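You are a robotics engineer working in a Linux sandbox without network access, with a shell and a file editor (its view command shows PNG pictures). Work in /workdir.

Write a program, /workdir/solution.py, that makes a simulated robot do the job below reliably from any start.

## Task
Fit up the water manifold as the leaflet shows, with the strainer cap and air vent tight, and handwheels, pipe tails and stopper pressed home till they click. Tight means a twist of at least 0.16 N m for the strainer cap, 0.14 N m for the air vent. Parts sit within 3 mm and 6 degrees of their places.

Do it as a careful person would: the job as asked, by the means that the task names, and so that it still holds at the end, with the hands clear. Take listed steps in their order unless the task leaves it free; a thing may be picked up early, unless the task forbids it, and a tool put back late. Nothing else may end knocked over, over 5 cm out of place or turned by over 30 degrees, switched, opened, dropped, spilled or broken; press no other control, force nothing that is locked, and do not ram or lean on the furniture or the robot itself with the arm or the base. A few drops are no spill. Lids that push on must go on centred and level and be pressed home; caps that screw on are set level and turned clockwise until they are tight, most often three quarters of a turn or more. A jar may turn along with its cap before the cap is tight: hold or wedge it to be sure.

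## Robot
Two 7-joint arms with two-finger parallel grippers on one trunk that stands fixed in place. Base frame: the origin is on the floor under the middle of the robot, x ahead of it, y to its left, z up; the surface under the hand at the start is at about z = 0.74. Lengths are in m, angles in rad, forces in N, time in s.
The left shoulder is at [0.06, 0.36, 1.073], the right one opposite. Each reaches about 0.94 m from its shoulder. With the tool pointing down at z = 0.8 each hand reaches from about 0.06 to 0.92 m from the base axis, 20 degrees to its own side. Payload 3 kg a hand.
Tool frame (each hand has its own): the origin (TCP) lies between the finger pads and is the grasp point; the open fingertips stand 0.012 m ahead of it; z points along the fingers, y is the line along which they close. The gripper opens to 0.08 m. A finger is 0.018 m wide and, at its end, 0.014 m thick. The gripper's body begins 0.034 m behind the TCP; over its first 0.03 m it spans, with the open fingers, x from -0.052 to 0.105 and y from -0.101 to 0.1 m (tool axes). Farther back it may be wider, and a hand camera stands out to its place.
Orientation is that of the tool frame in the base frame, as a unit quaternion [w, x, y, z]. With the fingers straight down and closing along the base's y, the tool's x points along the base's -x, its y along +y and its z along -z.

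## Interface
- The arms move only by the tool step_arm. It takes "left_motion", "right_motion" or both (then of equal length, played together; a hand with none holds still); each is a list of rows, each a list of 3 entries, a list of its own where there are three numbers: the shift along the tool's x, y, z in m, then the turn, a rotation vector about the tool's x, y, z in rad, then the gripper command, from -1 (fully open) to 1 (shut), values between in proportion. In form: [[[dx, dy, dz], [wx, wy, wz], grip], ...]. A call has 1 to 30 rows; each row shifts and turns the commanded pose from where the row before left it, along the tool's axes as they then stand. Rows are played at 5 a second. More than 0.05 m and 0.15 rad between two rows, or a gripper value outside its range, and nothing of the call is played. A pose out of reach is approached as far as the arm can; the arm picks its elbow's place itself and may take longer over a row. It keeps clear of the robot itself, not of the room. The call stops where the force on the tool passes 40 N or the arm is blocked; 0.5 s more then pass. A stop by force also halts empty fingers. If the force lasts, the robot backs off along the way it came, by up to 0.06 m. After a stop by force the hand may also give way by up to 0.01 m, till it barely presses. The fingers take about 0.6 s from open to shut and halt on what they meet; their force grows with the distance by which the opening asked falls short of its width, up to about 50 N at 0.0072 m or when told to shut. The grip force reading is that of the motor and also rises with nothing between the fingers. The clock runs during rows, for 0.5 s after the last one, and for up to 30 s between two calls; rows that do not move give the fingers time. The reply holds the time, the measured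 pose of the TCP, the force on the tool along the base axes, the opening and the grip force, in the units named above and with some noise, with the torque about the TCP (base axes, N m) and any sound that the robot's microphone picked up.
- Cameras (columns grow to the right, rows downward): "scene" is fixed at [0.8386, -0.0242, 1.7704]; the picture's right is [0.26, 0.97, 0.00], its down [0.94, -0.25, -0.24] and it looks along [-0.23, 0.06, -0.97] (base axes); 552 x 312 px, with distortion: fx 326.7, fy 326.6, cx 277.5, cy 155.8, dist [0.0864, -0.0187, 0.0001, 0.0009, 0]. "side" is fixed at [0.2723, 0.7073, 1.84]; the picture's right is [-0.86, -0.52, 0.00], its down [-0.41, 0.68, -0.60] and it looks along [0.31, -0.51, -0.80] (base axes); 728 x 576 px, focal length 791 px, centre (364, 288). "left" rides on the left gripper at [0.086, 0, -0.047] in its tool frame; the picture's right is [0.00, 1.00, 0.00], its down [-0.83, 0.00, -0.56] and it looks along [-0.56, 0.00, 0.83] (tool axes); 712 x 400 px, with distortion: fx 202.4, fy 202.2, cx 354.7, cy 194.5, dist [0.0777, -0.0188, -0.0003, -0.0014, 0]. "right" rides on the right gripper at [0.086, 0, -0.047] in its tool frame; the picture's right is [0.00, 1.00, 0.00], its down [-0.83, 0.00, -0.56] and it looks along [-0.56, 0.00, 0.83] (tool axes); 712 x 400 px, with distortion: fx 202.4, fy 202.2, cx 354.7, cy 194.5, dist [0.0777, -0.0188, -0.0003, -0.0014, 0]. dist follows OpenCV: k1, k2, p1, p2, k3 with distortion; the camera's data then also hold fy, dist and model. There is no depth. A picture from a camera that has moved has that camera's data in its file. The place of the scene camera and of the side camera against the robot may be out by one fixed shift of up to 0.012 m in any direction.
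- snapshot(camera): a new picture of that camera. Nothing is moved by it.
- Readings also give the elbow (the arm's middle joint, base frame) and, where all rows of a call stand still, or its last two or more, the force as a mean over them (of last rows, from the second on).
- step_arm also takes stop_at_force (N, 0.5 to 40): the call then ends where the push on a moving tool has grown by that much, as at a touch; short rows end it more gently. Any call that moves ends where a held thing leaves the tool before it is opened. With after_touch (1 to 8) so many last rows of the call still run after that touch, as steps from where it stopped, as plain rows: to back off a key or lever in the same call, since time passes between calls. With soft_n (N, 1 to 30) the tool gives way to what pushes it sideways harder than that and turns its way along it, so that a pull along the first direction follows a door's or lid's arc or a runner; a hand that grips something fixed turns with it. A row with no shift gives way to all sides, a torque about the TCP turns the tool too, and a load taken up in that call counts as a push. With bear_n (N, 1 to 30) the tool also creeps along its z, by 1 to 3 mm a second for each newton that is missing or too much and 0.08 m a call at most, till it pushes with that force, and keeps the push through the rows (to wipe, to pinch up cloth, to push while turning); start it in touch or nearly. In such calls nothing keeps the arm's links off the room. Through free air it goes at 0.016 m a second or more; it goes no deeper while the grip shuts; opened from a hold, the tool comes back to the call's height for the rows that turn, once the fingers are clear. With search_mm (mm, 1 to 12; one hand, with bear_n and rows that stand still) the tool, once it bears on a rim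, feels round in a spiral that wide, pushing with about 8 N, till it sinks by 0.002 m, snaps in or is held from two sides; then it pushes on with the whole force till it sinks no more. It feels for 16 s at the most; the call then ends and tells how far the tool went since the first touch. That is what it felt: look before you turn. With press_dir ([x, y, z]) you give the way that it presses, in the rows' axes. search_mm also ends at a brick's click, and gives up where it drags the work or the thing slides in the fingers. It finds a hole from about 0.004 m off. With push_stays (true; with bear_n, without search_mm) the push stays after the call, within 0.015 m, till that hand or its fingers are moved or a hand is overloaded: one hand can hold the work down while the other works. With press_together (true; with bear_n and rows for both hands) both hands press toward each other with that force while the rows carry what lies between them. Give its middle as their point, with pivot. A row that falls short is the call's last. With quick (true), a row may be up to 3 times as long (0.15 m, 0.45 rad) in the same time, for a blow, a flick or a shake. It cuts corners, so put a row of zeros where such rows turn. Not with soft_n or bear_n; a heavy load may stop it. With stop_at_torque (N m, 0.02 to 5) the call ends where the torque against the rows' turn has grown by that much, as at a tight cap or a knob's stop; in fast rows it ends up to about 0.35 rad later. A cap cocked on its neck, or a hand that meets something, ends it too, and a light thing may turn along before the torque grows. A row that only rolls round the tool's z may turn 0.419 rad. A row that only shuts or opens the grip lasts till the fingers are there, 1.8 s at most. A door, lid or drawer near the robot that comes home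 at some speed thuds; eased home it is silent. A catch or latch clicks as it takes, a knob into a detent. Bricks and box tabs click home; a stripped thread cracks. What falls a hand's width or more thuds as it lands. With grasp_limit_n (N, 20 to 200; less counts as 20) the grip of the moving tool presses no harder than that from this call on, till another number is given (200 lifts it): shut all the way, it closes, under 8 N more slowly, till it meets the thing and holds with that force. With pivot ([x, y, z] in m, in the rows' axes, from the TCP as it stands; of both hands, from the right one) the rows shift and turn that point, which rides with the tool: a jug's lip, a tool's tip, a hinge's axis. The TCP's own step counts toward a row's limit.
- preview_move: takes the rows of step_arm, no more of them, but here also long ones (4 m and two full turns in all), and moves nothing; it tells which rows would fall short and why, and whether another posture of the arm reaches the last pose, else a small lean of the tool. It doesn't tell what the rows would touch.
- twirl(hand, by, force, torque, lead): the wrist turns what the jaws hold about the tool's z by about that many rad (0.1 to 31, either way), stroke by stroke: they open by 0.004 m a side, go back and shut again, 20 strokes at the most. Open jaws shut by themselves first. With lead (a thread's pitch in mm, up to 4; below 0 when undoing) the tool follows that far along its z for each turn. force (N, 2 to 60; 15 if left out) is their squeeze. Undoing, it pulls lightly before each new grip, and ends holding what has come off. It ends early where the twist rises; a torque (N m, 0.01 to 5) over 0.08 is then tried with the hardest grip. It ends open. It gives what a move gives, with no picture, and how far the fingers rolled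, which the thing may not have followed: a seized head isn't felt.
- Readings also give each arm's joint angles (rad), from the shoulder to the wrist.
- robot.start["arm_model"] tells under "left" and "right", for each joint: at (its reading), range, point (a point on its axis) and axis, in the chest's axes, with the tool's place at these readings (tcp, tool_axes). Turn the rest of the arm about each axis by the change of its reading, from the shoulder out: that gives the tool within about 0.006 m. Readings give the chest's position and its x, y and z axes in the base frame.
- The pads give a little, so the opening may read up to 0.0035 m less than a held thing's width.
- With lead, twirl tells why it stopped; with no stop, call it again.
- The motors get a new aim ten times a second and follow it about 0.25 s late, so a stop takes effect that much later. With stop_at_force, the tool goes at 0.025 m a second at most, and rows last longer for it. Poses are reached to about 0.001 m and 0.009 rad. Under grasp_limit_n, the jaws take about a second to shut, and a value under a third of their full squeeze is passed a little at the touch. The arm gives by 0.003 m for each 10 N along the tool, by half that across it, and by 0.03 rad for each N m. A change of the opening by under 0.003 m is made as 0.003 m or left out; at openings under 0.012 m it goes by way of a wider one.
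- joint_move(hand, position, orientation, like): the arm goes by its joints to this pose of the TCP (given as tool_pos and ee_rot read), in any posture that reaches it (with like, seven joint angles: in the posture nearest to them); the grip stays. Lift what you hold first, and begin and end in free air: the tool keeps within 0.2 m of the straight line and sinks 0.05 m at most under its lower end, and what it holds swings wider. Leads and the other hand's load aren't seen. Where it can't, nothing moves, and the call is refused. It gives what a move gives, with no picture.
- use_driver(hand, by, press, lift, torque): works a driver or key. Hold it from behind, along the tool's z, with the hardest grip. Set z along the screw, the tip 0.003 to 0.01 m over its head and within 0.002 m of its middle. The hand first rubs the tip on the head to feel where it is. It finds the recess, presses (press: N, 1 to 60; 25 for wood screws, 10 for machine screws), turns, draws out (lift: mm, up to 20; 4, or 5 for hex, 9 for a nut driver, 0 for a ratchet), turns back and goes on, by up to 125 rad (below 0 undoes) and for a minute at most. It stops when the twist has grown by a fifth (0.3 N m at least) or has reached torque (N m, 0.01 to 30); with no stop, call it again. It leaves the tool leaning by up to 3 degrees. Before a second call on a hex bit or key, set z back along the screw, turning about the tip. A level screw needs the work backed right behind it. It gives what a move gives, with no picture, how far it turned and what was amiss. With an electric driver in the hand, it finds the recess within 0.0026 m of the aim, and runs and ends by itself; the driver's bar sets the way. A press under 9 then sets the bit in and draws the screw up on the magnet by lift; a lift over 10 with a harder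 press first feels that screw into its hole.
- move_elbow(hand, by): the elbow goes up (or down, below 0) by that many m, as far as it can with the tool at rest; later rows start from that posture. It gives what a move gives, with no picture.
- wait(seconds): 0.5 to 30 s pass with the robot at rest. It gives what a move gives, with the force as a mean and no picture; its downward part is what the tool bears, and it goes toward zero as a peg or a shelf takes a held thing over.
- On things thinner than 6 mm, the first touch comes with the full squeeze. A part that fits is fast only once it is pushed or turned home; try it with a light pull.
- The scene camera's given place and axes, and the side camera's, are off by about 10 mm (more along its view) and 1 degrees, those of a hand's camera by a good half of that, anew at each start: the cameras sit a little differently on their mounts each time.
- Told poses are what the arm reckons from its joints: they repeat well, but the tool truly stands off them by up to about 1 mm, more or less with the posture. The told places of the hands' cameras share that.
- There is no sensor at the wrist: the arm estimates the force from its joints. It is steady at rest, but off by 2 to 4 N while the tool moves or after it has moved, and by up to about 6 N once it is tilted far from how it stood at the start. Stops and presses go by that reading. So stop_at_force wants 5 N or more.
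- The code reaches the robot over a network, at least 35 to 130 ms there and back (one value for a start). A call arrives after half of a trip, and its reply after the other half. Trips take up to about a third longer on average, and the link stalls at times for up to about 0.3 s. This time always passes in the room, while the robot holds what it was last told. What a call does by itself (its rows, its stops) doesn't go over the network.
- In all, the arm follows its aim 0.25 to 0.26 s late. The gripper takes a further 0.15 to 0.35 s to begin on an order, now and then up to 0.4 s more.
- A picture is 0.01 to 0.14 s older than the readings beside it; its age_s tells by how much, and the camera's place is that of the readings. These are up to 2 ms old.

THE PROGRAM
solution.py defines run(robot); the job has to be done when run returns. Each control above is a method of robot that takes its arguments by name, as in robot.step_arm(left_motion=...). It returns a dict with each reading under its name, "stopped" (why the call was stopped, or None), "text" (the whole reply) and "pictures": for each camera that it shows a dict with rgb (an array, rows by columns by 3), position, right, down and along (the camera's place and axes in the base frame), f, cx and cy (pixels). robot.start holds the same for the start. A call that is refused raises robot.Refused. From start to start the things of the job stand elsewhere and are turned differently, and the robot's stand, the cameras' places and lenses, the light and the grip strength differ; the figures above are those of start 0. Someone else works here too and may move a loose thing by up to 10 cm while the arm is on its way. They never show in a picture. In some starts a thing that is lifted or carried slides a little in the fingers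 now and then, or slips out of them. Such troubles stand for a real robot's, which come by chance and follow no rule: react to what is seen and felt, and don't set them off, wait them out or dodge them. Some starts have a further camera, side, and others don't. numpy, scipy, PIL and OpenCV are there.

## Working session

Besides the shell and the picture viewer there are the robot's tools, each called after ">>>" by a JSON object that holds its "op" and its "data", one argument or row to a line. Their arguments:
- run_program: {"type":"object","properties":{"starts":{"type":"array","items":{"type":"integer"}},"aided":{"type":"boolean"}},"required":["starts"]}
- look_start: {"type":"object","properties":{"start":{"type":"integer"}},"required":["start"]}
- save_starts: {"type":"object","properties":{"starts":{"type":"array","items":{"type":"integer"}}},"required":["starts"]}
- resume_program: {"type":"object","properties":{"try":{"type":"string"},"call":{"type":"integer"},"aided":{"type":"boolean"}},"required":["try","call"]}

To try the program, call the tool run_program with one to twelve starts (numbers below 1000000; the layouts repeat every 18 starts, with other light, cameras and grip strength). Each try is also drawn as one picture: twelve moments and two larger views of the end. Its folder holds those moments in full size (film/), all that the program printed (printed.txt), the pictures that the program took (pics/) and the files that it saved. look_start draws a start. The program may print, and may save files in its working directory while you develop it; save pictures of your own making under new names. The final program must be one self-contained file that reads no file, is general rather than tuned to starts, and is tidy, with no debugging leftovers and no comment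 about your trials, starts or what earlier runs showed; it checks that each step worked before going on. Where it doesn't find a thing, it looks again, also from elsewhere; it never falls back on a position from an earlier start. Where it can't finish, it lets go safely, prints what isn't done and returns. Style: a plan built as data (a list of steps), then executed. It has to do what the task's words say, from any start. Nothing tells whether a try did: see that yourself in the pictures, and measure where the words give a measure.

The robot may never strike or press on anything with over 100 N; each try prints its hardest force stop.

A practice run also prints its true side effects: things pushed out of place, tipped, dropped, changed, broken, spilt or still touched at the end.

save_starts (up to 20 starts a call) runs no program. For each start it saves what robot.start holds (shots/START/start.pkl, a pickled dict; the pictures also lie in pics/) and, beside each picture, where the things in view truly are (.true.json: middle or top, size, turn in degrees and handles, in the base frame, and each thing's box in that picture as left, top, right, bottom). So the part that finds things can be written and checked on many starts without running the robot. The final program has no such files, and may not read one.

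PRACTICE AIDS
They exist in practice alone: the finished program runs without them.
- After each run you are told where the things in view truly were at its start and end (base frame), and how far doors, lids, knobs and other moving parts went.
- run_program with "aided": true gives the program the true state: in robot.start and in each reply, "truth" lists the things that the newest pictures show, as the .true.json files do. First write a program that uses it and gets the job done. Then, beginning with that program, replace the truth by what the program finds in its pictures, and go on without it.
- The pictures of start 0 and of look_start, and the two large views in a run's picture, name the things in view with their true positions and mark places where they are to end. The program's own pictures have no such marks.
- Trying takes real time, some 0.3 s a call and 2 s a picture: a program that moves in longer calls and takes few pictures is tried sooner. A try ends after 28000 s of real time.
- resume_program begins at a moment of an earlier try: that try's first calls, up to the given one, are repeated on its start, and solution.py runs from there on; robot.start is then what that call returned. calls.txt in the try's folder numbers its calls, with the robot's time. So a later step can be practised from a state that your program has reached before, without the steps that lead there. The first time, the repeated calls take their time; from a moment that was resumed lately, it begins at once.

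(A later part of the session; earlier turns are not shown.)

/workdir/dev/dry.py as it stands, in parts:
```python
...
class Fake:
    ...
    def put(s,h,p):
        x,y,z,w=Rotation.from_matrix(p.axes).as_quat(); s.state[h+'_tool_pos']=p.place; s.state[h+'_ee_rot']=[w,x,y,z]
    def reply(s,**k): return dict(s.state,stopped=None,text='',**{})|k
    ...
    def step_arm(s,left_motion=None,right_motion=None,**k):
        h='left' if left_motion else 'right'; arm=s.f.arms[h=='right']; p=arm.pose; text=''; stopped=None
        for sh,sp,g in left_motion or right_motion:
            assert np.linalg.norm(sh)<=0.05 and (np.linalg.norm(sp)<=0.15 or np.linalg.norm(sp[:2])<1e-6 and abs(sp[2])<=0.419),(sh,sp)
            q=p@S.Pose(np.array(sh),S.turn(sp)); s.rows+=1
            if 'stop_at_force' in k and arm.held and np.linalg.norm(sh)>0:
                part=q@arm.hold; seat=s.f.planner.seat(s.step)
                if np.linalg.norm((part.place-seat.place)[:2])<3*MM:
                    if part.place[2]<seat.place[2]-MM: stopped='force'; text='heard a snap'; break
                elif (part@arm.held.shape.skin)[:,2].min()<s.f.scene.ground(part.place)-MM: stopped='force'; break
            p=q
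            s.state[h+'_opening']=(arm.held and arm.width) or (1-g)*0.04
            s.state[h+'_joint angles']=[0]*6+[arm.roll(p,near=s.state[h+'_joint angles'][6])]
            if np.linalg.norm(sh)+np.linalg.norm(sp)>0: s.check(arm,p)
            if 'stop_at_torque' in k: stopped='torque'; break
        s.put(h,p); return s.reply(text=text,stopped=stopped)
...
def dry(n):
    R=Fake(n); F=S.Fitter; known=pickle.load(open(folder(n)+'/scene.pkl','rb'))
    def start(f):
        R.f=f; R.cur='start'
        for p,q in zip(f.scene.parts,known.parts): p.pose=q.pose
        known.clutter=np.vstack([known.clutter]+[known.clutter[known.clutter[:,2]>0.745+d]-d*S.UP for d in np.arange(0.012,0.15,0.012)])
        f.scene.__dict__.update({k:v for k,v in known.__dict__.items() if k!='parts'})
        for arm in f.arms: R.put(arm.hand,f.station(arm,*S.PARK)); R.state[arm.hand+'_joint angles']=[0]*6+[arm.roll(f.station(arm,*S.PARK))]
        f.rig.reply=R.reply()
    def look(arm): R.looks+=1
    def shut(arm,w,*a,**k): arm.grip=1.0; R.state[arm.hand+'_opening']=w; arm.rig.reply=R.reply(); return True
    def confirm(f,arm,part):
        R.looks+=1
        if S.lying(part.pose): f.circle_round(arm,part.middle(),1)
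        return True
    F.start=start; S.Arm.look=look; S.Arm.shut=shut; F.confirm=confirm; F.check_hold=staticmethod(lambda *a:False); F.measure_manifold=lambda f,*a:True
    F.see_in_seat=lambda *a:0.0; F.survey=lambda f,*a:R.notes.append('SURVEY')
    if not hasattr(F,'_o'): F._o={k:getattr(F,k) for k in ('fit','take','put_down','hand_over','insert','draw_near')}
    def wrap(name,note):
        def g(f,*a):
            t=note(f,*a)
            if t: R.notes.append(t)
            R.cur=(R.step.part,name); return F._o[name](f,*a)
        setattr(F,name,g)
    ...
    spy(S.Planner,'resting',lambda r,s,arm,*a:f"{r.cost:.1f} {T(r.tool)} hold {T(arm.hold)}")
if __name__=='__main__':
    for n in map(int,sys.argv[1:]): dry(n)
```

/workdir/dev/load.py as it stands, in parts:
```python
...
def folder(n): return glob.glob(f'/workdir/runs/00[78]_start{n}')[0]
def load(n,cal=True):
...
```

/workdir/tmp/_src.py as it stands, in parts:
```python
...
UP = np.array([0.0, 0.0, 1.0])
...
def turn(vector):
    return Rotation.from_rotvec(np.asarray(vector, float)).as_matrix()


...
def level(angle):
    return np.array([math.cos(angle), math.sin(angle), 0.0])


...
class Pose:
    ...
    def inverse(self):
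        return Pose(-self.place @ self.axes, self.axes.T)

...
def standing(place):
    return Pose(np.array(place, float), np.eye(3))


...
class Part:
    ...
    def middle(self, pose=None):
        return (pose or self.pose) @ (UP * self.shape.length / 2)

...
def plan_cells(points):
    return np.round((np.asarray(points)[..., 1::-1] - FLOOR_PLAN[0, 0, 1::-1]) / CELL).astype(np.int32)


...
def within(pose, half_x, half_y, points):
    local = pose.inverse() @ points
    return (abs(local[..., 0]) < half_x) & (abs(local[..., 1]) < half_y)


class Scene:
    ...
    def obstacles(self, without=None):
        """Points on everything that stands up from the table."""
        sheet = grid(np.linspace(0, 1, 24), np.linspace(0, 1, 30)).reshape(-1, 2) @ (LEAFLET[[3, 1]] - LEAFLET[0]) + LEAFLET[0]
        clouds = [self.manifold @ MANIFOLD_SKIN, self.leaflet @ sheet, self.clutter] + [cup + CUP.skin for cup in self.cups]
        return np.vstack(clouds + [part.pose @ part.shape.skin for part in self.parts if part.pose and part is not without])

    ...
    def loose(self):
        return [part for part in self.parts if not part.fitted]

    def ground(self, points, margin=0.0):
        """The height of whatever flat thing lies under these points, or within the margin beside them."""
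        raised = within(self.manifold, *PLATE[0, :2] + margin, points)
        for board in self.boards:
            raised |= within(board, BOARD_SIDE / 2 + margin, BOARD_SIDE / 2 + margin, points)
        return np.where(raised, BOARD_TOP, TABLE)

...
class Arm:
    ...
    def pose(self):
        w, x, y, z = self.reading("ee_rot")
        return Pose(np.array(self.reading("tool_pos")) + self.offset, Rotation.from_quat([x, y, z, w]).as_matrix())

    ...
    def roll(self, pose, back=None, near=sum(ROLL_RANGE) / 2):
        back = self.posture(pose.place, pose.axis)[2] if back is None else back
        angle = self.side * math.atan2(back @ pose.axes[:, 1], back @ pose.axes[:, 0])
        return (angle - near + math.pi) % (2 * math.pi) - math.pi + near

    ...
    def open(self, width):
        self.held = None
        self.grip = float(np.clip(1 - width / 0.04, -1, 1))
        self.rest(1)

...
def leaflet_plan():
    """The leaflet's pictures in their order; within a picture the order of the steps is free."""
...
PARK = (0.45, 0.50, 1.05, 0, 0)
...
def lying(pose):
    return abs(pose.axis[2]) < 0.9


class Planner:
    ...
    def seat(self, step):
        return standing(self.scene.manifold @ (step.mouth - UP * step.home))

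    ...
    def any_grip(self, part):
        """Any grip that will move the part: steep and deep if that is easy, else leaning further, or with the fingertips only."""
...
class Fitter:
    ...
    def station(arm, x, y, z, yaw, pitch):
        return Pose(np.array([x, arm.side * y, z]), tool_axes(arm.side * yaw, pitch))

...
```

View /workdir/tmp/a.png

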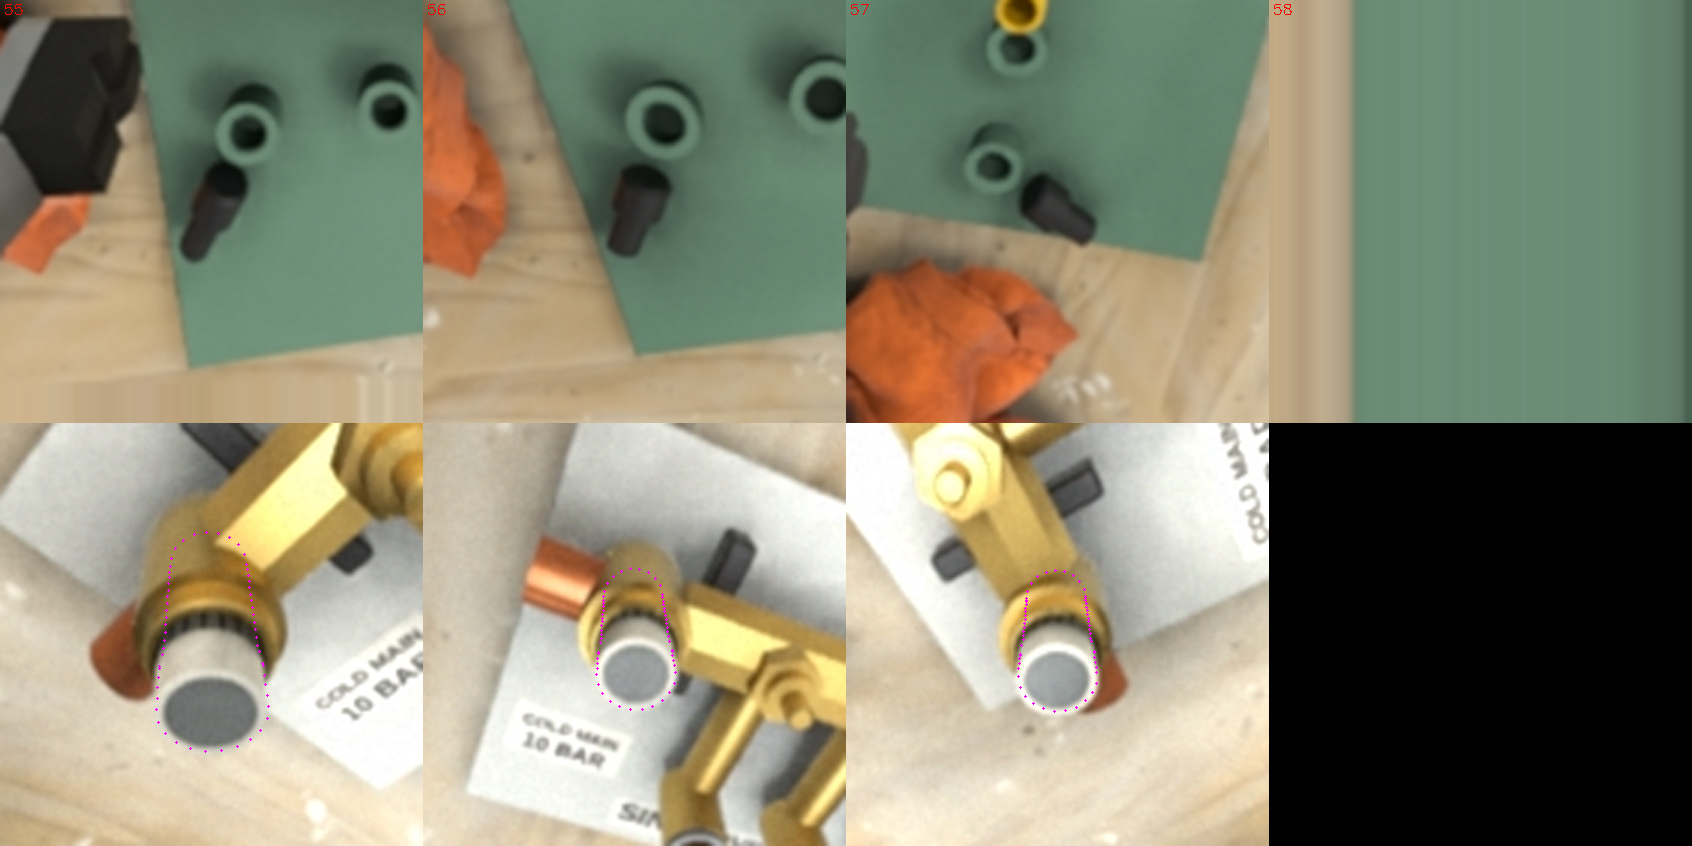

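```bash
cd /workdir/dev && cat > moved.py <<'E'
"""How often can a part that someone has moved not be gripped?"""
from load import *
import math,copy
from scipy.spatial import cKDTree
from dry import Fake
from S import *
def setup(n):
    R=Fake(n); f=Fitter(R); known=pickle.load(open(folder(n)+'/scene.pkl','rb'))
    for p,q in zip(f.scene.parts,known.parts): p.pose=q.pose if q.shape.length<0.09 else standing(q.pose.place)
    known.clutter=np.vstack([known.clutter]+[known.clutter[known.clutter[:,2]>0.745+d]-d*UP for d in np.arange(0.012,0.15,0.012)])
    f.scene.__dict__.update({k:v for k,v in known.__dict__.items() if k!='parts'})
    for arm in f.arms: R.put(arm.hand,f.station(arm,*PARK)); R.state[arm.hand+'_joint angles']=[0]*6+[arm.roll(f.station(arm,*PARK))]
    f.rig.reply=R.reply(); return f
def situations(n,count):
    f=setup(n); sc=f.scene; rng=np.random.default_rng(n)
    for steps in leaflet_plan():
        for step in steps:
            p=f.parts[step.part]; home=p.pose; tree=cKDTree(sc.obstacles(p)[:,:2]); k=0
            for _ in range(200):
                by=level(rng.uniform(0,6.29))*rng.uniform(0.05,0.1); c=p.middle(home); A=turn(UP*rng.uniform(-0.6,0.6))
                q=Pose(c+by+A@(home.place-c),A@home.axes); sk=q@p.shape.skin
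                if tree.query(sk[:,:2])[0].min()<0.008 or abs(sc.ground(sk)-sc.ground(c)).max()>1e-4 or within(sc.manifold,.155,.085,sk).any() or within(sc.leaflet,.0965,.21,sk).any() or not sc.table[tuple(plan_cells(c+by)[::-1])]: continue
                p.pose=q; yield f,step,p; k+=1
                if k==count: break
            p.pose,p.fitted=f.planner.seat(step),True
if __name__=='__main__':
    bad=[]; total=0
    for n in map(int,sys.argv[1:]):
        for i,(f,step,p) in enumerate(situations(n,3)):
            total+=1
            if f.planner.any_grip(p): continue
            sc=f.scene; why=[]
            cl=sc.clutter; sc.clutter=cl[:0]
            if f.planner.any_grip(p): why.append('shirt')
            sc.clutter=cl
            for o in sc.loose():
                if o is not p and np.linalg.norm(o.middle()-p.middle())<0.12:
                    keep=o.pose; o.pose=None
                    if f.planner.any_grip(p): why.append(o.name)
                    o.pose=keep
            print(n,i,p.name,'lying' if lying(p.pose) else '',(p.middle()*1e3).round(),'leaflet',(sc.leaflet.inverse()@p.middle()*1e3)[:2].round(),'manifold',(sc.manifold.inverse()@p.middle()*1e3)[:2].round(),why,flush=True)
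    print('total',total)
E
tail -5 dry.py; export OMP_NUM_THREADS=1; (timeout 570 python moved.py 18 19 20 21 22 23 24 25 26 > ../tmp/d1.txt 2>&1 & timeout 570 python moved.py 27 28 29 30 31 32 33 34 35 > ../tmp/d2.txt 2>&1; wait); cat ../tmp/d1.txt ../tmp/d2.txt | cut -c1-220
```

```text
    G=lambda r,s,p,*a: f"part {T(p.pose)} -> "+(f"{r.arm.hand} {r.cost:.1f} {T(r.tool)}" if r else 'None')
    for k in ('giving_grip','any_grip','fitting_grip'): spy(S.Planner,k,G)
    spy(S.Planner,'resting',lambda r,s,arm,*a:f"{r.cost:.1f} {T(r.tool)} hold {T(arm.hold)}")
if __name__=='__main__':
    for n in map(int,sys.argv[1:]): dry(n)
25 27 stopper lying [ 713. -449.  758.] leaflet [-269. -418.] manifold [ 153. -324.] []
total 297
29 7 air vent lying [914. 203. 754.] leaflet [-41. 289.] manifold [-256.  202.] []
30 29 stopper lying [ 664. -389.  758.] leaflet [-307. -265.] manifold [ 13. 295.] ['yellow pipe tail']
34 17 yellow handwheel  [944. 231. 754.] leaflet [-30. 244.] manifold [ 220. -211.] []
35 9 blue handwheel  [1006.  303.  753.] leaflet [ 18. 303.] manifold [-273. -325.] []
35 11 blue handwheel  [1005.  255.  753.] leaflet [ 16. 255.] manifold [-278. -277.] []
35 15 yellow handwheel  [960. 490. 754.] leaflet [-25. 490.] manifold [-203. -504.] []
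total 297
```

```bash
cd /workdir && wc -l src/*.py && cat build.sh && cat hooks.py && cat src/g_job.py
```

```text
   60 src/a_geom.py
  254 src/b_view.py
  216 src/c_shapes.py
  257 src/d_things.py
  145 src/e_scene.py
  173 src/f_arm.py
  671 src/g_job.py
 1776 total
cd /workdir; cat src/*.py > solution.py; [ "$1" = final ] || cat dev/hooks.py >> solution.py; python -c "import ast;ast.parse(open('solution.py').read())" && wc -l solution.pycat: hooks.py: No such file or directory
```

```bash
cd /workdir && cat src/f_arm.py src/e_scene.py
```

```text
# ---------------------------------------------------------------- the arms

UPPER_ARM, FOREARM, FOREARM_KINK, WRIST_OFFSET, HAND_LENGTH = 0.3266, 0.3928, 0.2117, 0.088, 0.207
FULL_STRETCH = 0.715
ROLL_RANGE = (-3.35, 1.8)
HAND = [((-0.021, -0.103, -0.105), (0.021, 0.103, -0.034)), ((-0.054, -0.02, -0.085), (0, 0.02, -0.042)),
        ((0, -0.018, -0.1), (0.112, 0.018, -0.044)), ((-0.047, -0.047, -0.3), (0.047, 0.047, -0.1)),
        ((-0.08, -0.08, -0.155), (0, 0.08, -0.105))]


def hand_boxes(opening):
    return np.array(finger_boxes(opening) + HAND)


def box_points(boxes, spacing=1.0):
    return np.vstack([grid(*(np.linspace(a, b, 2 + int((b - a) / spacing)) for a, b in zip(*box))).reshape(-1, 3) for box in boxes])


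def gap(boxes, points):
    """The least distance from the points to the boxes; below zero if one lies inside."""
    near = points[np.all((points > boxes[:, 0].min(0) - 0.03) & (points < boxes[:, 1].max(0) + 0.03), axis=1)]
    return np.maximum(boxes[:, :1] - near, near - boxes[:, 1:]).max(2).min(initial=0.03)


def angle_between(first, second):
    return float(np.linalg.norm(turn_vector(first.axes.T @ second.axes)))


def straight(start, end, stride=0.03):
    """Poses, a row apart, on the straight line to a pose that is turned little from the start."""
    spin = turn_vector(start.axes.T @ end.axes)
    count = 1 + int(max(np.linalg.norm(end.place - start.place) / stride, np.linalg.norm(spin) / 0.1))
    return [Pose(start.place + share * (end.place - start.place), start.axes @ turn(share * spin)) for share in np.arange(1, count + 1) / count]


class Arm:
    """One arm. Tool poses are kept in the frame of its own camera's reports."""

    def __init__(self, rig, hand):
        self.rig, self.hand, self.side = rig, hand, SIDE[hand]
        start = rig.reply
        self.shoulder = np.array(start["chest position"]) + start["arm_model"][hand]["point"][0]
        self.camera = Camera()
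        self.offset = np.zeros(3)
        self.grip = 1 - self.opening / 0.04
        self.held = self.hold = self.width = None

    def reading(self, name):
        return self.rig.reply[f"{self.hand}_{name}"]

    @property
    def opening(self):
        return min(0.08, max(0.0, float(self.reading("opening"))))

    @property
    def pose(self):
        w, x, y, z = self.reading("ee_rot")
        return Pose(np.array(self.reading("tool_pos")) + self.offset, Rotation.from_quat([x, y, z, w]).as_matrix())

    def posture(self, place, way):
        """With the elbow up and the fingers along way: shoulder to wrist, the wrist's bend, and the tool's x at no roll."""
        hub = place - HAND_LENGTH * way
        forearm = unit(hub - self.shoulder)
        for _ in range(4):
            back = unit(way * (forearm @ way) - forearm)
            line = hub + WRIST_OFFSET * back - self.shoulder
            stretch = math.sqrt(line @ line)
            dip = math.acos(min(1, (stretch ** 2 + FOREARM ** 2 - UPPER_ARM ** 2) / (2 * stretch * FOREARM))) + FOREARM_KINK
            forearm = math.cos(dip) * line / stretch - math.sin(dip) * unit(UP - line * line[2] / stretch ** 2)
        return line, math.acos(np.clip(forearm @ way, -1, 1)), back

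    def roll(self, pose, back=None, near=sum(ROLL_RANGE) / 2):
        back = self.posture(pose.place, pose.axis)[2] if back is None else back
        angle = self.side * math.atan2(back @ pose.axes[:, 1], back @ pose.axes[:, 0])
        return (angle - near + math.pi) % (2 * math.pi) - math.pi + near

    def strain(self, pose):
        """0 for a pose that the arm takes with ease, more near its limits, infinite beyond them."""
        line, bend, back = self.posture(pose.place, pose.axis)
        stretch, roll = np.linalg.norm(line), self.roll(pose, back)
        spare = min(roll - ROLL_RANGE[0], ROLL_RANGE[1] - roll)
        if not 0.3 < stretch < FULL_STRETCH or spare < 0 or not 0.2 < bend < 2.5:
            return math.inf
        return (max(0, stretch - 0.675) / 0.025) ** 2 + max(0, 0.5 - spare) + 3 * max(0, 0.6 - bend)

    def wrist_clears(self, pose, obstacles):
        over = obstacles - (self.shoulder + self.posture(pose.place, pose.axis)[0])
        return not np.any((over[:, 2] > -0.075) & (np.hypot(over[:, 0], over[:, 1]) < 0.14))

    def path(self, start, end, stride=0.04):
        """Poses from start to end, a row apart, along which the last joint turns evenly and stays in its range."""
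        rolls = self.roll(start, near=self.reading("joint angles")[6]), self.roll(end)
        swing = np.cross(start.axis, end.axis)
        swing = unit(swing) * math.atan2(np.linalg.norm(swing), start.axis @ end.axis)
        count = 1 + int(max(np.linalg.norm(end.place - start.place) / stride, abs(rolls[1] - rolls[0]) / 0.13, np.linalg.norm(swing) / 0.13))
        for count in (count, int(1.4 * count) + 1, 2 * count + 1, 4 * count, 12 * count):
            poses = []
            for share in np.arange(1, count) / count:
                place, way = start.place + share * (end.place - start.place), turn(share * swing) @ start.axis
                line, _, back = self.posture(place, way)
                place = place - unit(line) * max(0.0, np.linalg.norm(line) - FULL_STRETCH)
                poses.append(Pose(place, frame(way, turn(-self.side * way * np.interp(share, (0, 1), rolls)) @ back)))
            poses.append(end)
            if all(angle_between(a, b) < 0.148 and np.linalg.norm(a.place - b.place) < 0.049 for a, b in zip([start] + poses, poses)):
                return poses
        raise Trouble(f"the {self.hand} arm has no smooth way to its next pose")

    def step(self, rows, **options):
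        reply = self.rig.call("step_arm", **{f"{self.hand}_motion": [[list(map(float, shift)), list(map(float, spin)), self.grip]
                                                                     for shift, spin in rows]}, **options)
        self.check_grip()
        return reply

    def check_grip(self):
        if self.held and self.opening < self.width - 8 * MM:
            part, self.held = self.held, None
            part.pose = None
            raise Trouble(f"the {part.name} is no longer between the fingers")

    def play(self, poses, **options):
        """Goes through the poses; tells why it stopped short, or None."""
        rows = [((b.place - a.place) @ a.axes, turn_vector(a.axes.T @ b.axes)) for a, b in zip([self.pose] + poses, poses)]
        rows.append((np.zeros(3), np.zeros(3)))
        for first in range(0, len(rows), 30):
            stopped = self.step(rows[first:first + 30], **options)["stopped"]
            if stopped:
                return stopped
        return None

    def line(self, end, stride=0.03, **options):
        return self.play(straight(self.pose, end, stride), **options)

    def shift(self, by, **options):
        return self.line(self.pose.shifted(by), **options)

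    def rest(self, rows=2, **options):
        return self.step([(np.zeros(3), np.zeros(3))] * rows, **options)

    def open(self, width):
        self.held = None
        self.grip = float(np.clip(1 - width / 0.04, -1, 1))
        self.rest(1)

    def shut(self, width):
        """Shuts the fingers; tells whether they met something of about this width."""
        self.grip = 1.0
        self.rest(1)
        return -4.5 * MM < self.opening - width < 2.5 * MM

    def look(self):
        view = View(self.rig.robot.snapshot(camera=self.hand)["pictures"][self.hand], self.camera, self.opening)
        view.reading = self.pose.shifted(-self.offset)
        self.offset = view.tool_place - view.reading.place
        return view


class Rig:
    """The robot, its latest readings, and whether something has clicked home and not popped out since."""

    def __init__(self, robot):
        self.robot, self.reply, self.clicked = robot, robot.start, False

    def call(self, control, **arguments):
        try:
            self.reply = getattr(self.robot, control)(**arguments)
        except self.robot.Refused as refusal:
            raise Trouble(f"{control} was refused: {refusal}") from None
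        heard = " ".join(line for line in self.reply["text"].splitlines() if line.startswith("heard"))
        for sound in re.findall("snap|click|pop", heard):
            self.clicked = sound != "pop"
        return self.reply


# ---------------------------------------------------------------- what is known about the table

FOUND = 0.42


def within(pose, half_x, half_y, points):
    local = pose.inverse() @ points
    return (abs(local[..., 0]) < half_x) & (abs(local[..., 1]) < half_y)


class Scene:
    def __init__(self, parts):
        self.parts = parts
        self.manifold = self.leaflet = None
        self.boards = []
        self.table = np.zeros(FLOOR_PLAN.shape[:2], np.uint8)
        self.cups = self.clutter = np.zeros((0, 3))

    def read(self, views):
        """Finds the table, the large things on it and all loose parts."""
        self.move_manifold(find_manifold(views))
        self.boards, self.leaflet = find_boards(views), find_leaflet(views)
        seen = evidence(views, FLOOR_PLAN + TABLE * UP)
        bare = cv2.morphologyEx(np.uint8(seen["wood"] + seen["board"] > 0.7), cv2.MORPH_OPEN, np.ones((5, 5), np.uint8))
        _, labels = cv2.connectedComponents(cv2.dilate(bare, np.ones((3, 3), np.uint8)))
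        largest = bare & (labels == np.bincount(labels[bare > 0]).argmax())
        cv2.fillConvexPoly(self.table, cv2.convexHull(cv2.findNonZero(largest)), 1)
        cloth = FLOOR_PLAN[::2, ::2][cv2.erode(np.uint8(seen["red"] > 0.5), np.ones((7, 7), np.uint8))[::2, ::2] > 0]
        self.clutter = np.zeros((0, 3))
        if len(cloth):
            heap = grid(*(np.arange(cloth[:, k].min() - 0.03, cloth[:, k].max() + 0.03, 0.008) for k in (0, 1)),
                        TABLE + np.arange(0.004, 0.16, 0.012))
            self.clutter = heap[np.logical_and.accumulate(evidence(views, heap)["red"] > 0.5, axis=2)]
        self.find(self.loose(), views)
        self.place_cups()

    def move_manifold(self, seen):
        """Takes the manifold's new place, level on the table, and moves what is fitted to it along."""
        new = Pose(seen.place * [1, 1, 0] + TABLE * UP, frame(UP, seen.axes[:, 0]))
        for part in self.parts:
            if part.fitted:
                part.pose = new @ self.manifold.inverse() @ part.pose
        self.manifold = new

    def place_cups(self):
        """The cups are on the board that the tails stand on; their feet tell which way round it lies."""
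        feet = [part.pose.place for part in self.loose() if part.shape is TAIL and part.pose and part.pose.axis[2] > 0.9]
        known = np.array(feet + list(self.cups))
        ways = [board @ Pose(np.zeros(3), turn(UP * k * math.pi / 2)) @ CUPS for board in self.boards for k in range(4)]
        if len(known) and ways:
            self.cups = max(ways, key=lambda cups: np.exp(-np.linalg.norm(known[:, None] - cups, axis=2).min(1) / 0.02).sum())

    def obstacles(self, without=None):
        """Points on everything that stands up from the table."""
        sheet = grid(np.linspace(0, 1, 24), np.linspace(0, 1, 30)).reshape(-1, 2) @ (LEAFLET[[3, 1]] - LEAFLET[0]) + LEAFLET[0]
        clouds = [self.manifold @ MANIFOLD_SKIN, self.leaflet @ sheet, self.clutter] + [cup + CUP.skin for cup in self.cups]
        return np.vstack(clouds + [part.pose @ part.shape.skin for part in self.parts if part.pose and part is not without])

    def free_spots(self):
        """Spots of flat table or board, well inside the table, and how much room there is round each."""
        blocked = cv2.erode(self.table, np.ones((13, 13), np.uint8))
        columns, rows = np.clip(plan_cells(self.obstacles()), 0, np.array(blocked.shape[::-1]) - 1).T
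        blocked[rows, columns] = 0
        blocked[within(self.manifold, *PLATE[0, :2] - 0.02, FLOOR_PLAN)] = 0
        room = cv2.distanceTransform(blocked, cv2.DIST_L2, 5) * CELL
        raised = np.uint8(self.ground(FLOOR_PLAN) > TABLE)
        flat = cv2.distanceTransform(1 - cv2.morphologyEx(raised, cv2.MORPH_GRADIENT, np.ones((3, 3), np.uint8)), cv2.DIST_L2, 5) * CELL
        good, room = ((flat > 0.024) & (room > 0.03))[::3, ::3], np.minimum(room, 1.5 * flat)
        spots = FLOOR_PLAN[::3, ::3][good]
        return spots + self.ground(spots)[:, None] * UP, room[::3, ::3][good]

    def loose(self):
        return [part for part in self.parts if not part.fitted]

    def ground(self, points, margin=0.0):
        """The height of whatever flat thing lies under these points, or within the margin beside them."""
        raised = within(self.manifold, *PLATE[0, :2] + margin, points)
        for board in self.boards:
            raised |= within(board, BOARD_SIDE / 2 + margin, BOARD_SIDE / 2 + margin, points)
        return np.where(raised, BOARD_TOP, TABLE)

    def rest_poses(self, shape, spot):
        """The ways in which a shape can rest with its middle over this spot."""
        axes = [UP] if shape is TAIL else [UP, -UP]
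        for rise in shape.lying:
            axes += [level(angle) * math.cos(rise) + UP * math.sin(rise) for angle in np.arange(8 if shape is TAIL else 16) * math.pi / 8]
        return [along((spot - axis * shape.length / 2) * [1, 1, 0] + UP * (self.ground(spot) + shape.lowest(axis[2])), axis) for axis in axes]

    def settle(self, part, pose, views, reaches=(5, 3, 2)):
        """The pose near this one that fits the pictures best."""
        if abs(pose.axis[2]) < 0.97:
            pivot = UP * part.shape.length / 2
            return Pose(*refine(views, part.probes, pose.place, pose.axes, freedom((5, 5, 3), (6, 6, 15)), reaches, pivot))
        pivot = UP * part.shape.length * (pose.axis[2] < 0)
        for steps in (reaches[:-1], reaches[-2:]):
            pose = pose.shifted(UP * (self.ground(pose @ pivot) - (pose @ pivot)[2]))
            pose = Pose(*refine(views, part.probes, pose.place, pose.axes, freedom((5, 5, 0.2), (0, 0, 0)), steps, pivot))
        return pose

    def candidates(self, part, views, layers, area):
        shifts = grid(np.arange(-9, 10, 3) * MM, np.arange(-9, 10, 3) * MM, [0.0]).reshape(-1, 3)
        if part.shape is STRAINER:
            scores = [layers[2]["white"] * layers[1]["grey"], layers[0]["grey"]]
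        else:
            scores = [layers[0][part.colour], layers[2 if part.shape is TAIL else 1][part.colour]]
        seeds = []
        for score in scores:
            for strength, spot in peaks(cv2.GaussianBlur(score * area, (0, 0), 1.3), 4, 6):
                if strength > 0.2 and all(np.linalg.norm(spot - seed) > 9 * MM for seed in seeds):
                    seeds.append(spot)
        rough = []
        for spot in seeds:
            near = best_views(views, spot + (TABLE + 0.02) * UP, 5)
            for pose in self.rest_poses(part.shape, spot):
                score = likeness(part, pose, near[:4], shifts)
                rough.append((score.max(), pose.shifted(shifts[score.argmax()]), near))
        for _, pose, near in sorted(rough, key=lambda each: -each[0])[:8]:
            pose = self.settle(part, pose, near)
            yield likeness(part, pose, near)[0], part, pose

    def find(self, parts, views, area=True):
        """Looks for these parts anywhere on the table; the best likenesses take their places first."""
        layers = [evidence(views, FLOOR_PLAN + (TABLE + height) * UP) for height in (0.014, 0.026, 0.058)]
        taken = self.table * 0
        for cell in plan_cells(self.manifold @ MANIFOLD_SKIN):
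            cv2.circle(taken, tuple(int(k) for k in cell), 1, 1, -1)
        area = area & (self.table > taken) & ~within(self.leaflet, -LEAFLET[0, 0], LEAFLET[0, 1], FLOOR_PLAN)
        options = [option for part in parts for option in self.candidates(part, views, layers, area)]
        before = {part: part.pose for part in parts}
        for part in parts:
            part.pose = None
        for score, part, pose in sorted(options, key=lambda each: -each[0]):
            if score > FOUND and part.pose is None and all(
                    other.pose is None or np.linalg.norm(other.middle() - part.middle(pose)) > 14 * MM for other in self.parts):
                reversed_ends = part.unsure and before[part] and before[part].axis @ pose.axis < -0.5
                part.pose = part.upended(pose) if reversed_ends else pose


def make_parts():
    parts = [Part("strainer", STRAINER, "grey"), Part("strainer cap", CAP, "brass"), Part("air vent", VENT, "brass"),
             Part("stopper", STOPPER, "black")]
    parts += [Part(f"{colour} handwheel", WHEEL, colour) for colour in ("blue", "green", "yellow", "black")]
    return parts + [Part(f"{colour} pipe tail", TAIL, colour) for colour in ("blue", "green", "yellow")]
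```

```bash
cd /workdir && sed -n 1,340p src/g_job.py
```

```text
# ---------------------------------------------------------------- the plan

@dataclass(frozen=True)
class Step:
    """Fit a part to a seat, whose mouth is given in the manifold's axes.

    means: "lower", "screw" or "press". entered, home: how far its foot lies under the mouth
    once it has found the seat, and at the end. twist: what counts as tight.
    """
    part: str
    mouth: np.ndarray
    means: str
    entered: float
    home: float
    twist: float = 0.0


def leaflet_plan():
    """The leaflet's pictures in their order; within a picture the order of the steps is free."""
    colours = ("blue", "green", "yellow", "black")
    plugs = [f"{colour} pipe tail" for colour in colours[:3]] + ["stopper"]
    return [
        [Step("strainer", POT, "lower", 40 * MM, 40 * MM)],
        [Step("strainer cap", POT, "screw", 3 * MM, 8 * MM, twist=0.16), Step("air vent", STUD, "screw", 4 * MM, 10 * MM, twist=0.14)],
        [Step(f"{colour} handwheel", spindle, "press", 9 * MM, 10.5 * MM) for colour, spindle in zip(colours, SPINDLES)],
        [Step(plugs[k], OUTLETS[k], "press", 19 * MM, 20.5 * MM) for k in (0, 1, 3, 2)],
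    ]


# Where the left hand looks from (x, y, z, yaw, pitch); the right hand mirrors them.
SURVEY = [(0.55, 0.42, 0.95, 0, -30), (0.70, 0.42, 0.95, 0, -5), (0.68, 0.32, 0.95, 70, -20), (0.68, 0.22, 0.95, -80, -15),
          (0.68, 0.06, 0.95, 0, 0), (0.55, 0.10, 0.95, -40, -25), (0.55, 0.20, 0.93, 60, 10)]
SECOND_SURVEY = [(0.50, 0.30, 0.95, -70, -20), (0.78, 0.40, 0.96, -20, 0), (0.72, 0.45, 0.95, 90, -10), (0.72, 0.15, 0.96, -140, -10),
                 (0.60, 0.0, 0.95, 30, -15)]
PARK = (0.45, 0.50, 1.05, 0, 0)
HOVER = 0.06
SLIDE = 0.016
YAWS = range(0, 360, 10)
EASY = 4
SEATED = 2.5 * MM


# ---------------------------------------------------------------- choosing grips

@dataclass
class Grip:
    cost: float
    arm: Arm
    tool: Pose
    width: float
    opening: float


def cheapest(options):
    return min((option for option in options if option.cost < math.inf), key=lambda option: option.cost, default=None)


def pinch(shape, hold):
    """The width at which the pads meet a part that sits so in the tool, or None if they would meet it badly."""
    if abs(hold.axis[1]) > 0.9:
        return shape.length
    heights = np.arange(0.5 * MM, shape.length, MM)
    local = hold @ (heights[:, None] * UP)
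    radii = shape.radii(heights)[(abs(local[:, 0]) < 9 * MM) & (local[:, 2] > -8 * MM) & (local[:, 2] < 11 * MM)]
    if np.sum(radii > radii.max(initial=0) - 0.6 * MM) < 6:
        return None
    return 2 * radii.max() if gap(hand_boxes(2 * radii.max() + 2 * MM), hold @ shape.skin - 1.2 * MM * UP) > -0.6 * MM else None


def tilt_of(axis):
    return math.degrees(math.acos(np.clip(axis[2], -1, 1)))


def upright(pose):
    return pose.axis[2] > 0.95


def lying(pose):
    return abs(pose.axis[2]) < 0.9


class Planner:
    """Works out where the tools can go, given what is known about the table."""

    def __init__(self, scene, arms):
        self.scene, self.arms = scene, arms

    def headroom(self, tool, opening):
        corners = tool @ box_points(hand_boxes(opening))
        return np.min(corners[:, 2] - self.scene.ground(corners, 4 * MM))

    @staticmethod
    def grip(arm, tool, width, obstacles):
        """The arm's grip of this width at this pose, with the opening that suits the room there; it costs more the harder it is."""
        strain = arm.strain(tool) + arm.strain(tool.shifted(HOVER * UP)) / 4
        strain += 0.1 * angle_between(arm.pose, tool) + 0.3 * np.linalg.norm(arm.pose.place - tool.place)
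        best = Grip(math.inf, arm, tool, width, width)
        if strain == math.inf or not arm.wrist_clears(tool, obstacles):
            return best
        local = tool.inverse() @ obstacles
        for spare in (8 * MM, 5 * MM, 3 * MM):
            opening = min(0.08, width + 2 * spare)
            clear = min(gap(hand_boxes(opening), local), gap(hand_boxes(width), local))
            if clear > MM:
                best = cheapest([best, Grip(strain + 2 * MM / min(clear, spare) + MM / clear, arm, tool, width, opening)])
            if clear > 8 * MM:
                break
        return best

    def grips(self, part, heights, pitches, yaws=YAWS, shallow=0.0, obstacles=None):
        """Grips whose fingers close across the part at these heights."""
        obstacles = self.scene.obstacles(part) if obstacles is None else obstacles
        obstacles = obstacles[np.linalg.norm(obstacles - part.middle(), axis=1) < 0.38]
        for height, pitch in itertools.product(heights, pitches):
            point, width = part.pose @ (UP * height), None
            for yaw in yaws:
                axes = tool_axes(yaw, pitch)
                if not lying(part.pose):
                    axes = turn(np.cross(UP, part.pose.axis * np.sign(part.pose.axis[2]))) @ axes
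                back = max(shallow, (1.5 * MM - self.headroom(Pose(point, axes), 2 * part.shape.radius + 0.01)) / -axes[2, 2])
                tool = Pose(point - back * axes[:, 2], axes)
                if width is None or back > shallow:
                    width = pinch(part.shape, tool.inverse() @ part.pose)
                for arm in self.arms if width and back < 9 * MM else ():
                    grip = self.grip(arm, tool, width, obstacles)
                    if grip.cost < math.inf:
                        yield replace(grip, cost=grip.cost + abs(pitch) / 20 + back / (6 * MM))

    def placing(self, arm, part, hold, width, target):
        """The best grip for putting the part, held so, at the upright target."""
        obstacles = self.scene.obstacles(part)
        obstacles = obstacles[np.linalg.norm(obstacles - target.place, axis=1) < 0.38]
        tools = [target @ Pose(np.zeros(3), turn(UP * angle)) @ hold.inverse() for angle in np.radians(YAWS)]
        return cheapest(self.grip(arm, tool, width, obstacles) for tool in tools if self.headroom(tool, width + 0.01) > 0.5 * MM)

    def seat(self, step):
        return standing(self.scene.manifold @ (step.mouth - UP * step.home))

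    def fitting_grip(self, part, step):
        """A grip with which one arm can take the standing part and fit it, too."""
        best = {}
        for pitch in (0,) if step.means == "screw" else (0, 10, 20, 30):
            for grip in self.grips(part, [part.shape.grip], [pitch]):
                best[grip.arm, pitch] = min(best.get((grip.arm, pitch), grip), grip, key=lambda each: each.cost)
        options = []
        for grip in best.values():
            placing = self.placing(grip.arm, part, grip.tool.inverse() @ part.pose, grip.width, self.seat(step))
            if placing:
                options.append(replace(grip, cost=grip.cost + placing.cost))
        return cheapest(options)

    def fitting_cost(self, arm, part, step):
        """How well this arm could fit the part if it stood within easy reach."""
        costs = [math.inf]
        for pitch in (0,) if step.means == "screw" else (0, 10, 20, 30):
            hold = Pose(UP * part.shape.grip, tool_axes(0, pitch)).inverse()
            placing = self.placing(arm, part, hold, 2 * part.shape.radius, self.seat(step))
            costs += [placing.cost + pitch / 20] if placing else []
        return min(costs)

    def giving_grip(self, part):
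        """A grip near the foot that leaves the top to the other hand."""
        if not lying(part.pose):
            return cheapest(self.grips(part, [part.shape.give - 3.5 * MM], [0]))
        x, y, rise = part.pose.axis
        yaw, pitch = math.degrees(math.atan2(y, x)), math.degrees(math.asin(rise))
        return cheapest(self.grips(part, [part.shape.give, part.shape.give - 4 * MM], [pitch, pitch + 10, pitch + 20], [yaw]))

    def any_grip(self, part):
        """Any grip that will move the part: steep and deep if that is easy, else leaning further, or with the fingertips only."""
        shape, options = part.shape, []
        yaw = math.degrees(math.atan2(part.pose.axis[1], part.pose.axis[0]))
        for pitches, shallow in ((0, 10, 20), 0), ((-50, -40, -30, -20, -10, 30, 40), 0), (range(-50, 41, 10), 7 * MM):
            if lying(part.pose):
                options += self.grips(part, np.linspace(4 * MM, shape.length - 4 * MM, 7), pitches, [yaw, yaw + 180], shallow)
                ends = self.grips(part, [shape.length / 2] if shape.length < 0.065 else [], pitches, [yaw + 90, yaw - 90], shallow)
                options += [replace(grip, cost=grip.cost + 2) for grip in ends]
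            else:
                heights = [shape.grip, shape.grip + 3 * MM] if upright(part.pose) else shape.give + np.array([-6.5, -3.5, 6]) * MM
                options += self.grips(part, heights, pitches, YAWS, shallow)
            if any(grip.cost < EASY for grip in options):
                break
        return cheapest(options)

    def within_grasp(self, part):
        grip = part.pose and self.any_grip(part)
        return grip and grip.cost < EASY

    def resting(self, arm, next_arm):
        """Where the held part is put down for the next arm: upright if the grip allows it, else in any way that it can rest."""
        part, obstacles = arm.held, self.scene.obstacles()
        spots, room = self.scene.free_spots()
        costs = 0.06 / np.minimum(room, 0.09) + np.linalg.norm(spots - arm.pose.place, axis=1)
        for each in (arm, next_arm):
            far = np.linalg.norm((spots - each.shoulder)[:, :2], axis=1)
            costs += 20 * np.maximum(0, far - 0.73) + 20 * np.maximum(0, 0.56 - far)
        for tilt in (0, *(90 - math.degrees(rise) for rise in part.shape.lying), 90, 180):
            pitch = min(np.arange(-50, 70, 0.5), key=lambda each: abs(tilt_of(tool_axes(0, each) @ arm.hold.axis) - tilt) + abs(each) / 10)
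            if abs(tilt_of(tool_axes(0, pitch) @ arm.hold.axis) - tilt) > 4:
                continue
            options = []
            for index, yaw in itertools.product(np.argsort(costs)[:120:8], YAWS[::2]):
                axes = tool_axes(yaw, pitch) @ arm.hold.axes
                spot, axis = spots[index], axes[:, 2]
                target = Pose((spot - axis * part.shape.length / 2) * [1, 1, 0] + UP * (spot[2] + part.shape.lowest(axis[2])), axes)
                tool = target @ arm.hold.inverse()
                drop = max(0.0, MM - self.headroom(tool, arm.width + 0.016))
                if drop < (6 * MM if lying(target) else MM) and arm.strain(tool) < math.inf:
                    grip = self.grip(arm, tool.shifted(drop * UP), arm.width, obstacles)
                    options.append((grip.cost + costs[index], grip, replace(part, pose=target)))
            grips = []
            for cost, grip, placed in sorted(options, key=lambda option: option[0]):
                if cost < min((each.cost - 1 for each in grips), default=math.inf):
                    then = self.giving_grip(placed) if tilt else cheapest(
                        each for each in self.grips(placed, [part.shape.grip], [0], YAWS[::3]) if each.arm is next_arm)
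                    grips += [replace(grip, cost=cost + then.cost)] if then else []
            if grips:
                return cheapest(grips)
        raise Trouble(f"there is no room to put the {part.name} down")

    def handing(self, giver, taker):
        """Where the two tools meet to pass the held part: (cost, giver's tool, the taker's tool in the part's axes, opening)."""
        part, shape = giver.held, giver.held.shape
        giving = giver.hold.inverse() @ box_points(hand_boxes(giver.width), 4 * MM)
        across = giver.hold.inverse().axes[:, 1]
        takes = []
        for yaw in math.degrees(math.atan2(across[1], across[0])) + np.arange(0, 360, 90):
            for height in max(shape.grip, shape.give + 0.02) + np.arange(0, 12, 1.5) * MM:
                take = Pose(UP * height, tool_axes(yaw))
                width = pinch(shape, take.inverse())
                if width and min(gap(hand_boxes(width + extra), take.inverse() @ giving) for extra in (0, 0.008, 0.016)) > 2.5 * MM:
                    takes.append((take, width))
                    break
        obstacles, options = self.scene.obstacles(part), []
        for rise, angle in itertools.product(np.radians((0, 15, 30, 45, 60)), np.radians(range(0, 360, 30))):
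            axes = along(UP, np.array([0, taker.side * math.cos(rise), math.sin(rise)])).axes @ turn(UP * angle)
            for (take, width), height in itertools.product(takes, (0.88, 0.92, 0.96, 1.0)):
                pose = Pose(np.array([0.53, 0, height]), axes)
                tools = (giver, pose @ giver.hold.inverse()), (taker, pose @ take)
                cost = sum(arm.strain(tool) + (1 + tool.axis[2]) ** 2 for arm, tool in tools) + 8 * (height - 0.88)
                options.append((cost, tools, take, width))
        for cost, tools, take, width in sorted(options, key=lambda option: option[0]):
            if cost < math.inf and all(gap(hand_boxes(0.06), each.inverse() @ obstacles) > 0.02 and self.headroom(each, 0.06) > 0.03
                                       for _, tool in tools for each in (tool, tool.shifted(-HOVER * tool.axis))):
                return tools[0][1], take, width
        raise Trouble(f"there is no way to pass the {part.name} to the other hand")

    def route(self, arm, end, obstacles):
        """Poses that lead up, across as low as is clear, and down to the end."""
        start, boxes = arm.pose, hand_boxes(arm.opening)
        if arm.held:
            load = arm.hold @ arm.held.shape.skin
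            boxes = np.vstack([boxes, [[load.min(0), load.max(0) + SLIDE * UP]]])
        corners = box_points(boxes)
        for height in np.arange(max(start.place[2], end.place[2]), 1.2, 0.015):
            first, last = (pose.shifted(UP * (height - pose.place[2])) for pose in (start, end))
            across = arm.path(first, last)
            if all(gap(boxes, pose.inverse() @ obstacles) > 0.014 and (pose @ corners)[:, 2].min() > BOARD_TOP + 0.014
                   and arm.wrist_clears(pose, obstacles) for pose in [first] + across + arm.path(first, last, 0.015)):
                return straight(start, first) + across + straight(last, end)
        raise Trouble(f"the {arm.hand} hand has no clear way to its next pose")


# ---------------------------------------------------------------- doing the job

class Fitter:
    def __init__(self, robot):
        self.rig = Rig(robot)
        self.arms = [Arm(self.rig, hand) for hand in HANDS]
        self.scene = Scene(make_parts())
        self.planner = Planner(self.scene, self.arms)
        self.parts = {part.name: part for part in self.scene.parts}
        self.drawn = np.zeros(3)

    def other(self, arm):
        return self.arms[arm is self.arms[0]]

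    # ---- moving

    @staticmethod
    def station(arm, x, y, z, yaw, pitch):
        return Pose(np.array([x, arm.side * y, z]), tool_axes(arm.side * yaw, pitch))

    def travel(self, arm, end):
        """Takes the tool to a pose in free air, over whatever is in between."""
        for _ in range(3):
            known = self.scene.leaflet is not None
            stopped = arm.play(self.planner.route(arm, end, self.scene.obstacles(arm.held)) if known else arm.path(arm.pose, end))
            if np.linalg.norm(arm.pose.place - end.place) < 6 * MM and angle_between(arm.pose, end) < 0.03:
                return
            if stopped and ("force" in stopped or "outside" in stopped):
                break
            self.rig.call("move_elbow", hand=arm.hand, by=0.3)
        raise Trouble(f"the {arm.hand} hand did not get to its pose ({stopped})")

    def park(self, arm):
        home = self.station(arm, *PARK)
        if np.linalg.norm(arm.pose.place - home.place) > 0.02:
            self.travel(arm, home)
            self.rig.call("move_elbow", hand=arm.hand, by=0.3)

    def alone(self, arm):
        self.park(self.other(arm))

    # ---- looking

    def tour(self, stations):
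        views = []
        for arm in self.arms:
            self.alone(arm)
            arm.open(0.08)
            for station in stations:
                self.travel(arm, self.station(arm, *station))
                views.append(arm.look())
        return views

    def start(self):
        views = self.tour(SURVEY)
        cameras = [arm.camera for arm in self.arms]
        balance(views, cameras)
        calibrate(views, cameras)
        self.survey(views)

    def survey(self, views=None):
        """Reads the whole table afresh, from further places too if something is missing."""
        views = views or self.tour(SURVEY)
        self.scene.read(views)
        if not all(part.pose for part in self.scene.parts):
            more = self.tour(SECOND_SURVEY)
            self.scene.read(more + views)

    def circle_round(self, arm, point, count):
        """Pictures of a point from other sides."""
        views, obstacles = [], self.scene.obstacles(arm.held)
        facing = math.degrees(math.atan2(-arm.pose.axes[1, 0], -arm.pose.axes[0, 0]))
        for swing in (70, -70, 140, -140, 35, -35, 0):
            tools = [Pose(point + UP * height - level(math.radians(facing + swing)) * back, tool_axes(facing + swing, pitch))
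                     for back, pitch in ((0, 0), (0.06, 10), (0.12, 25)) for height in (0.11, 0.15)]
```

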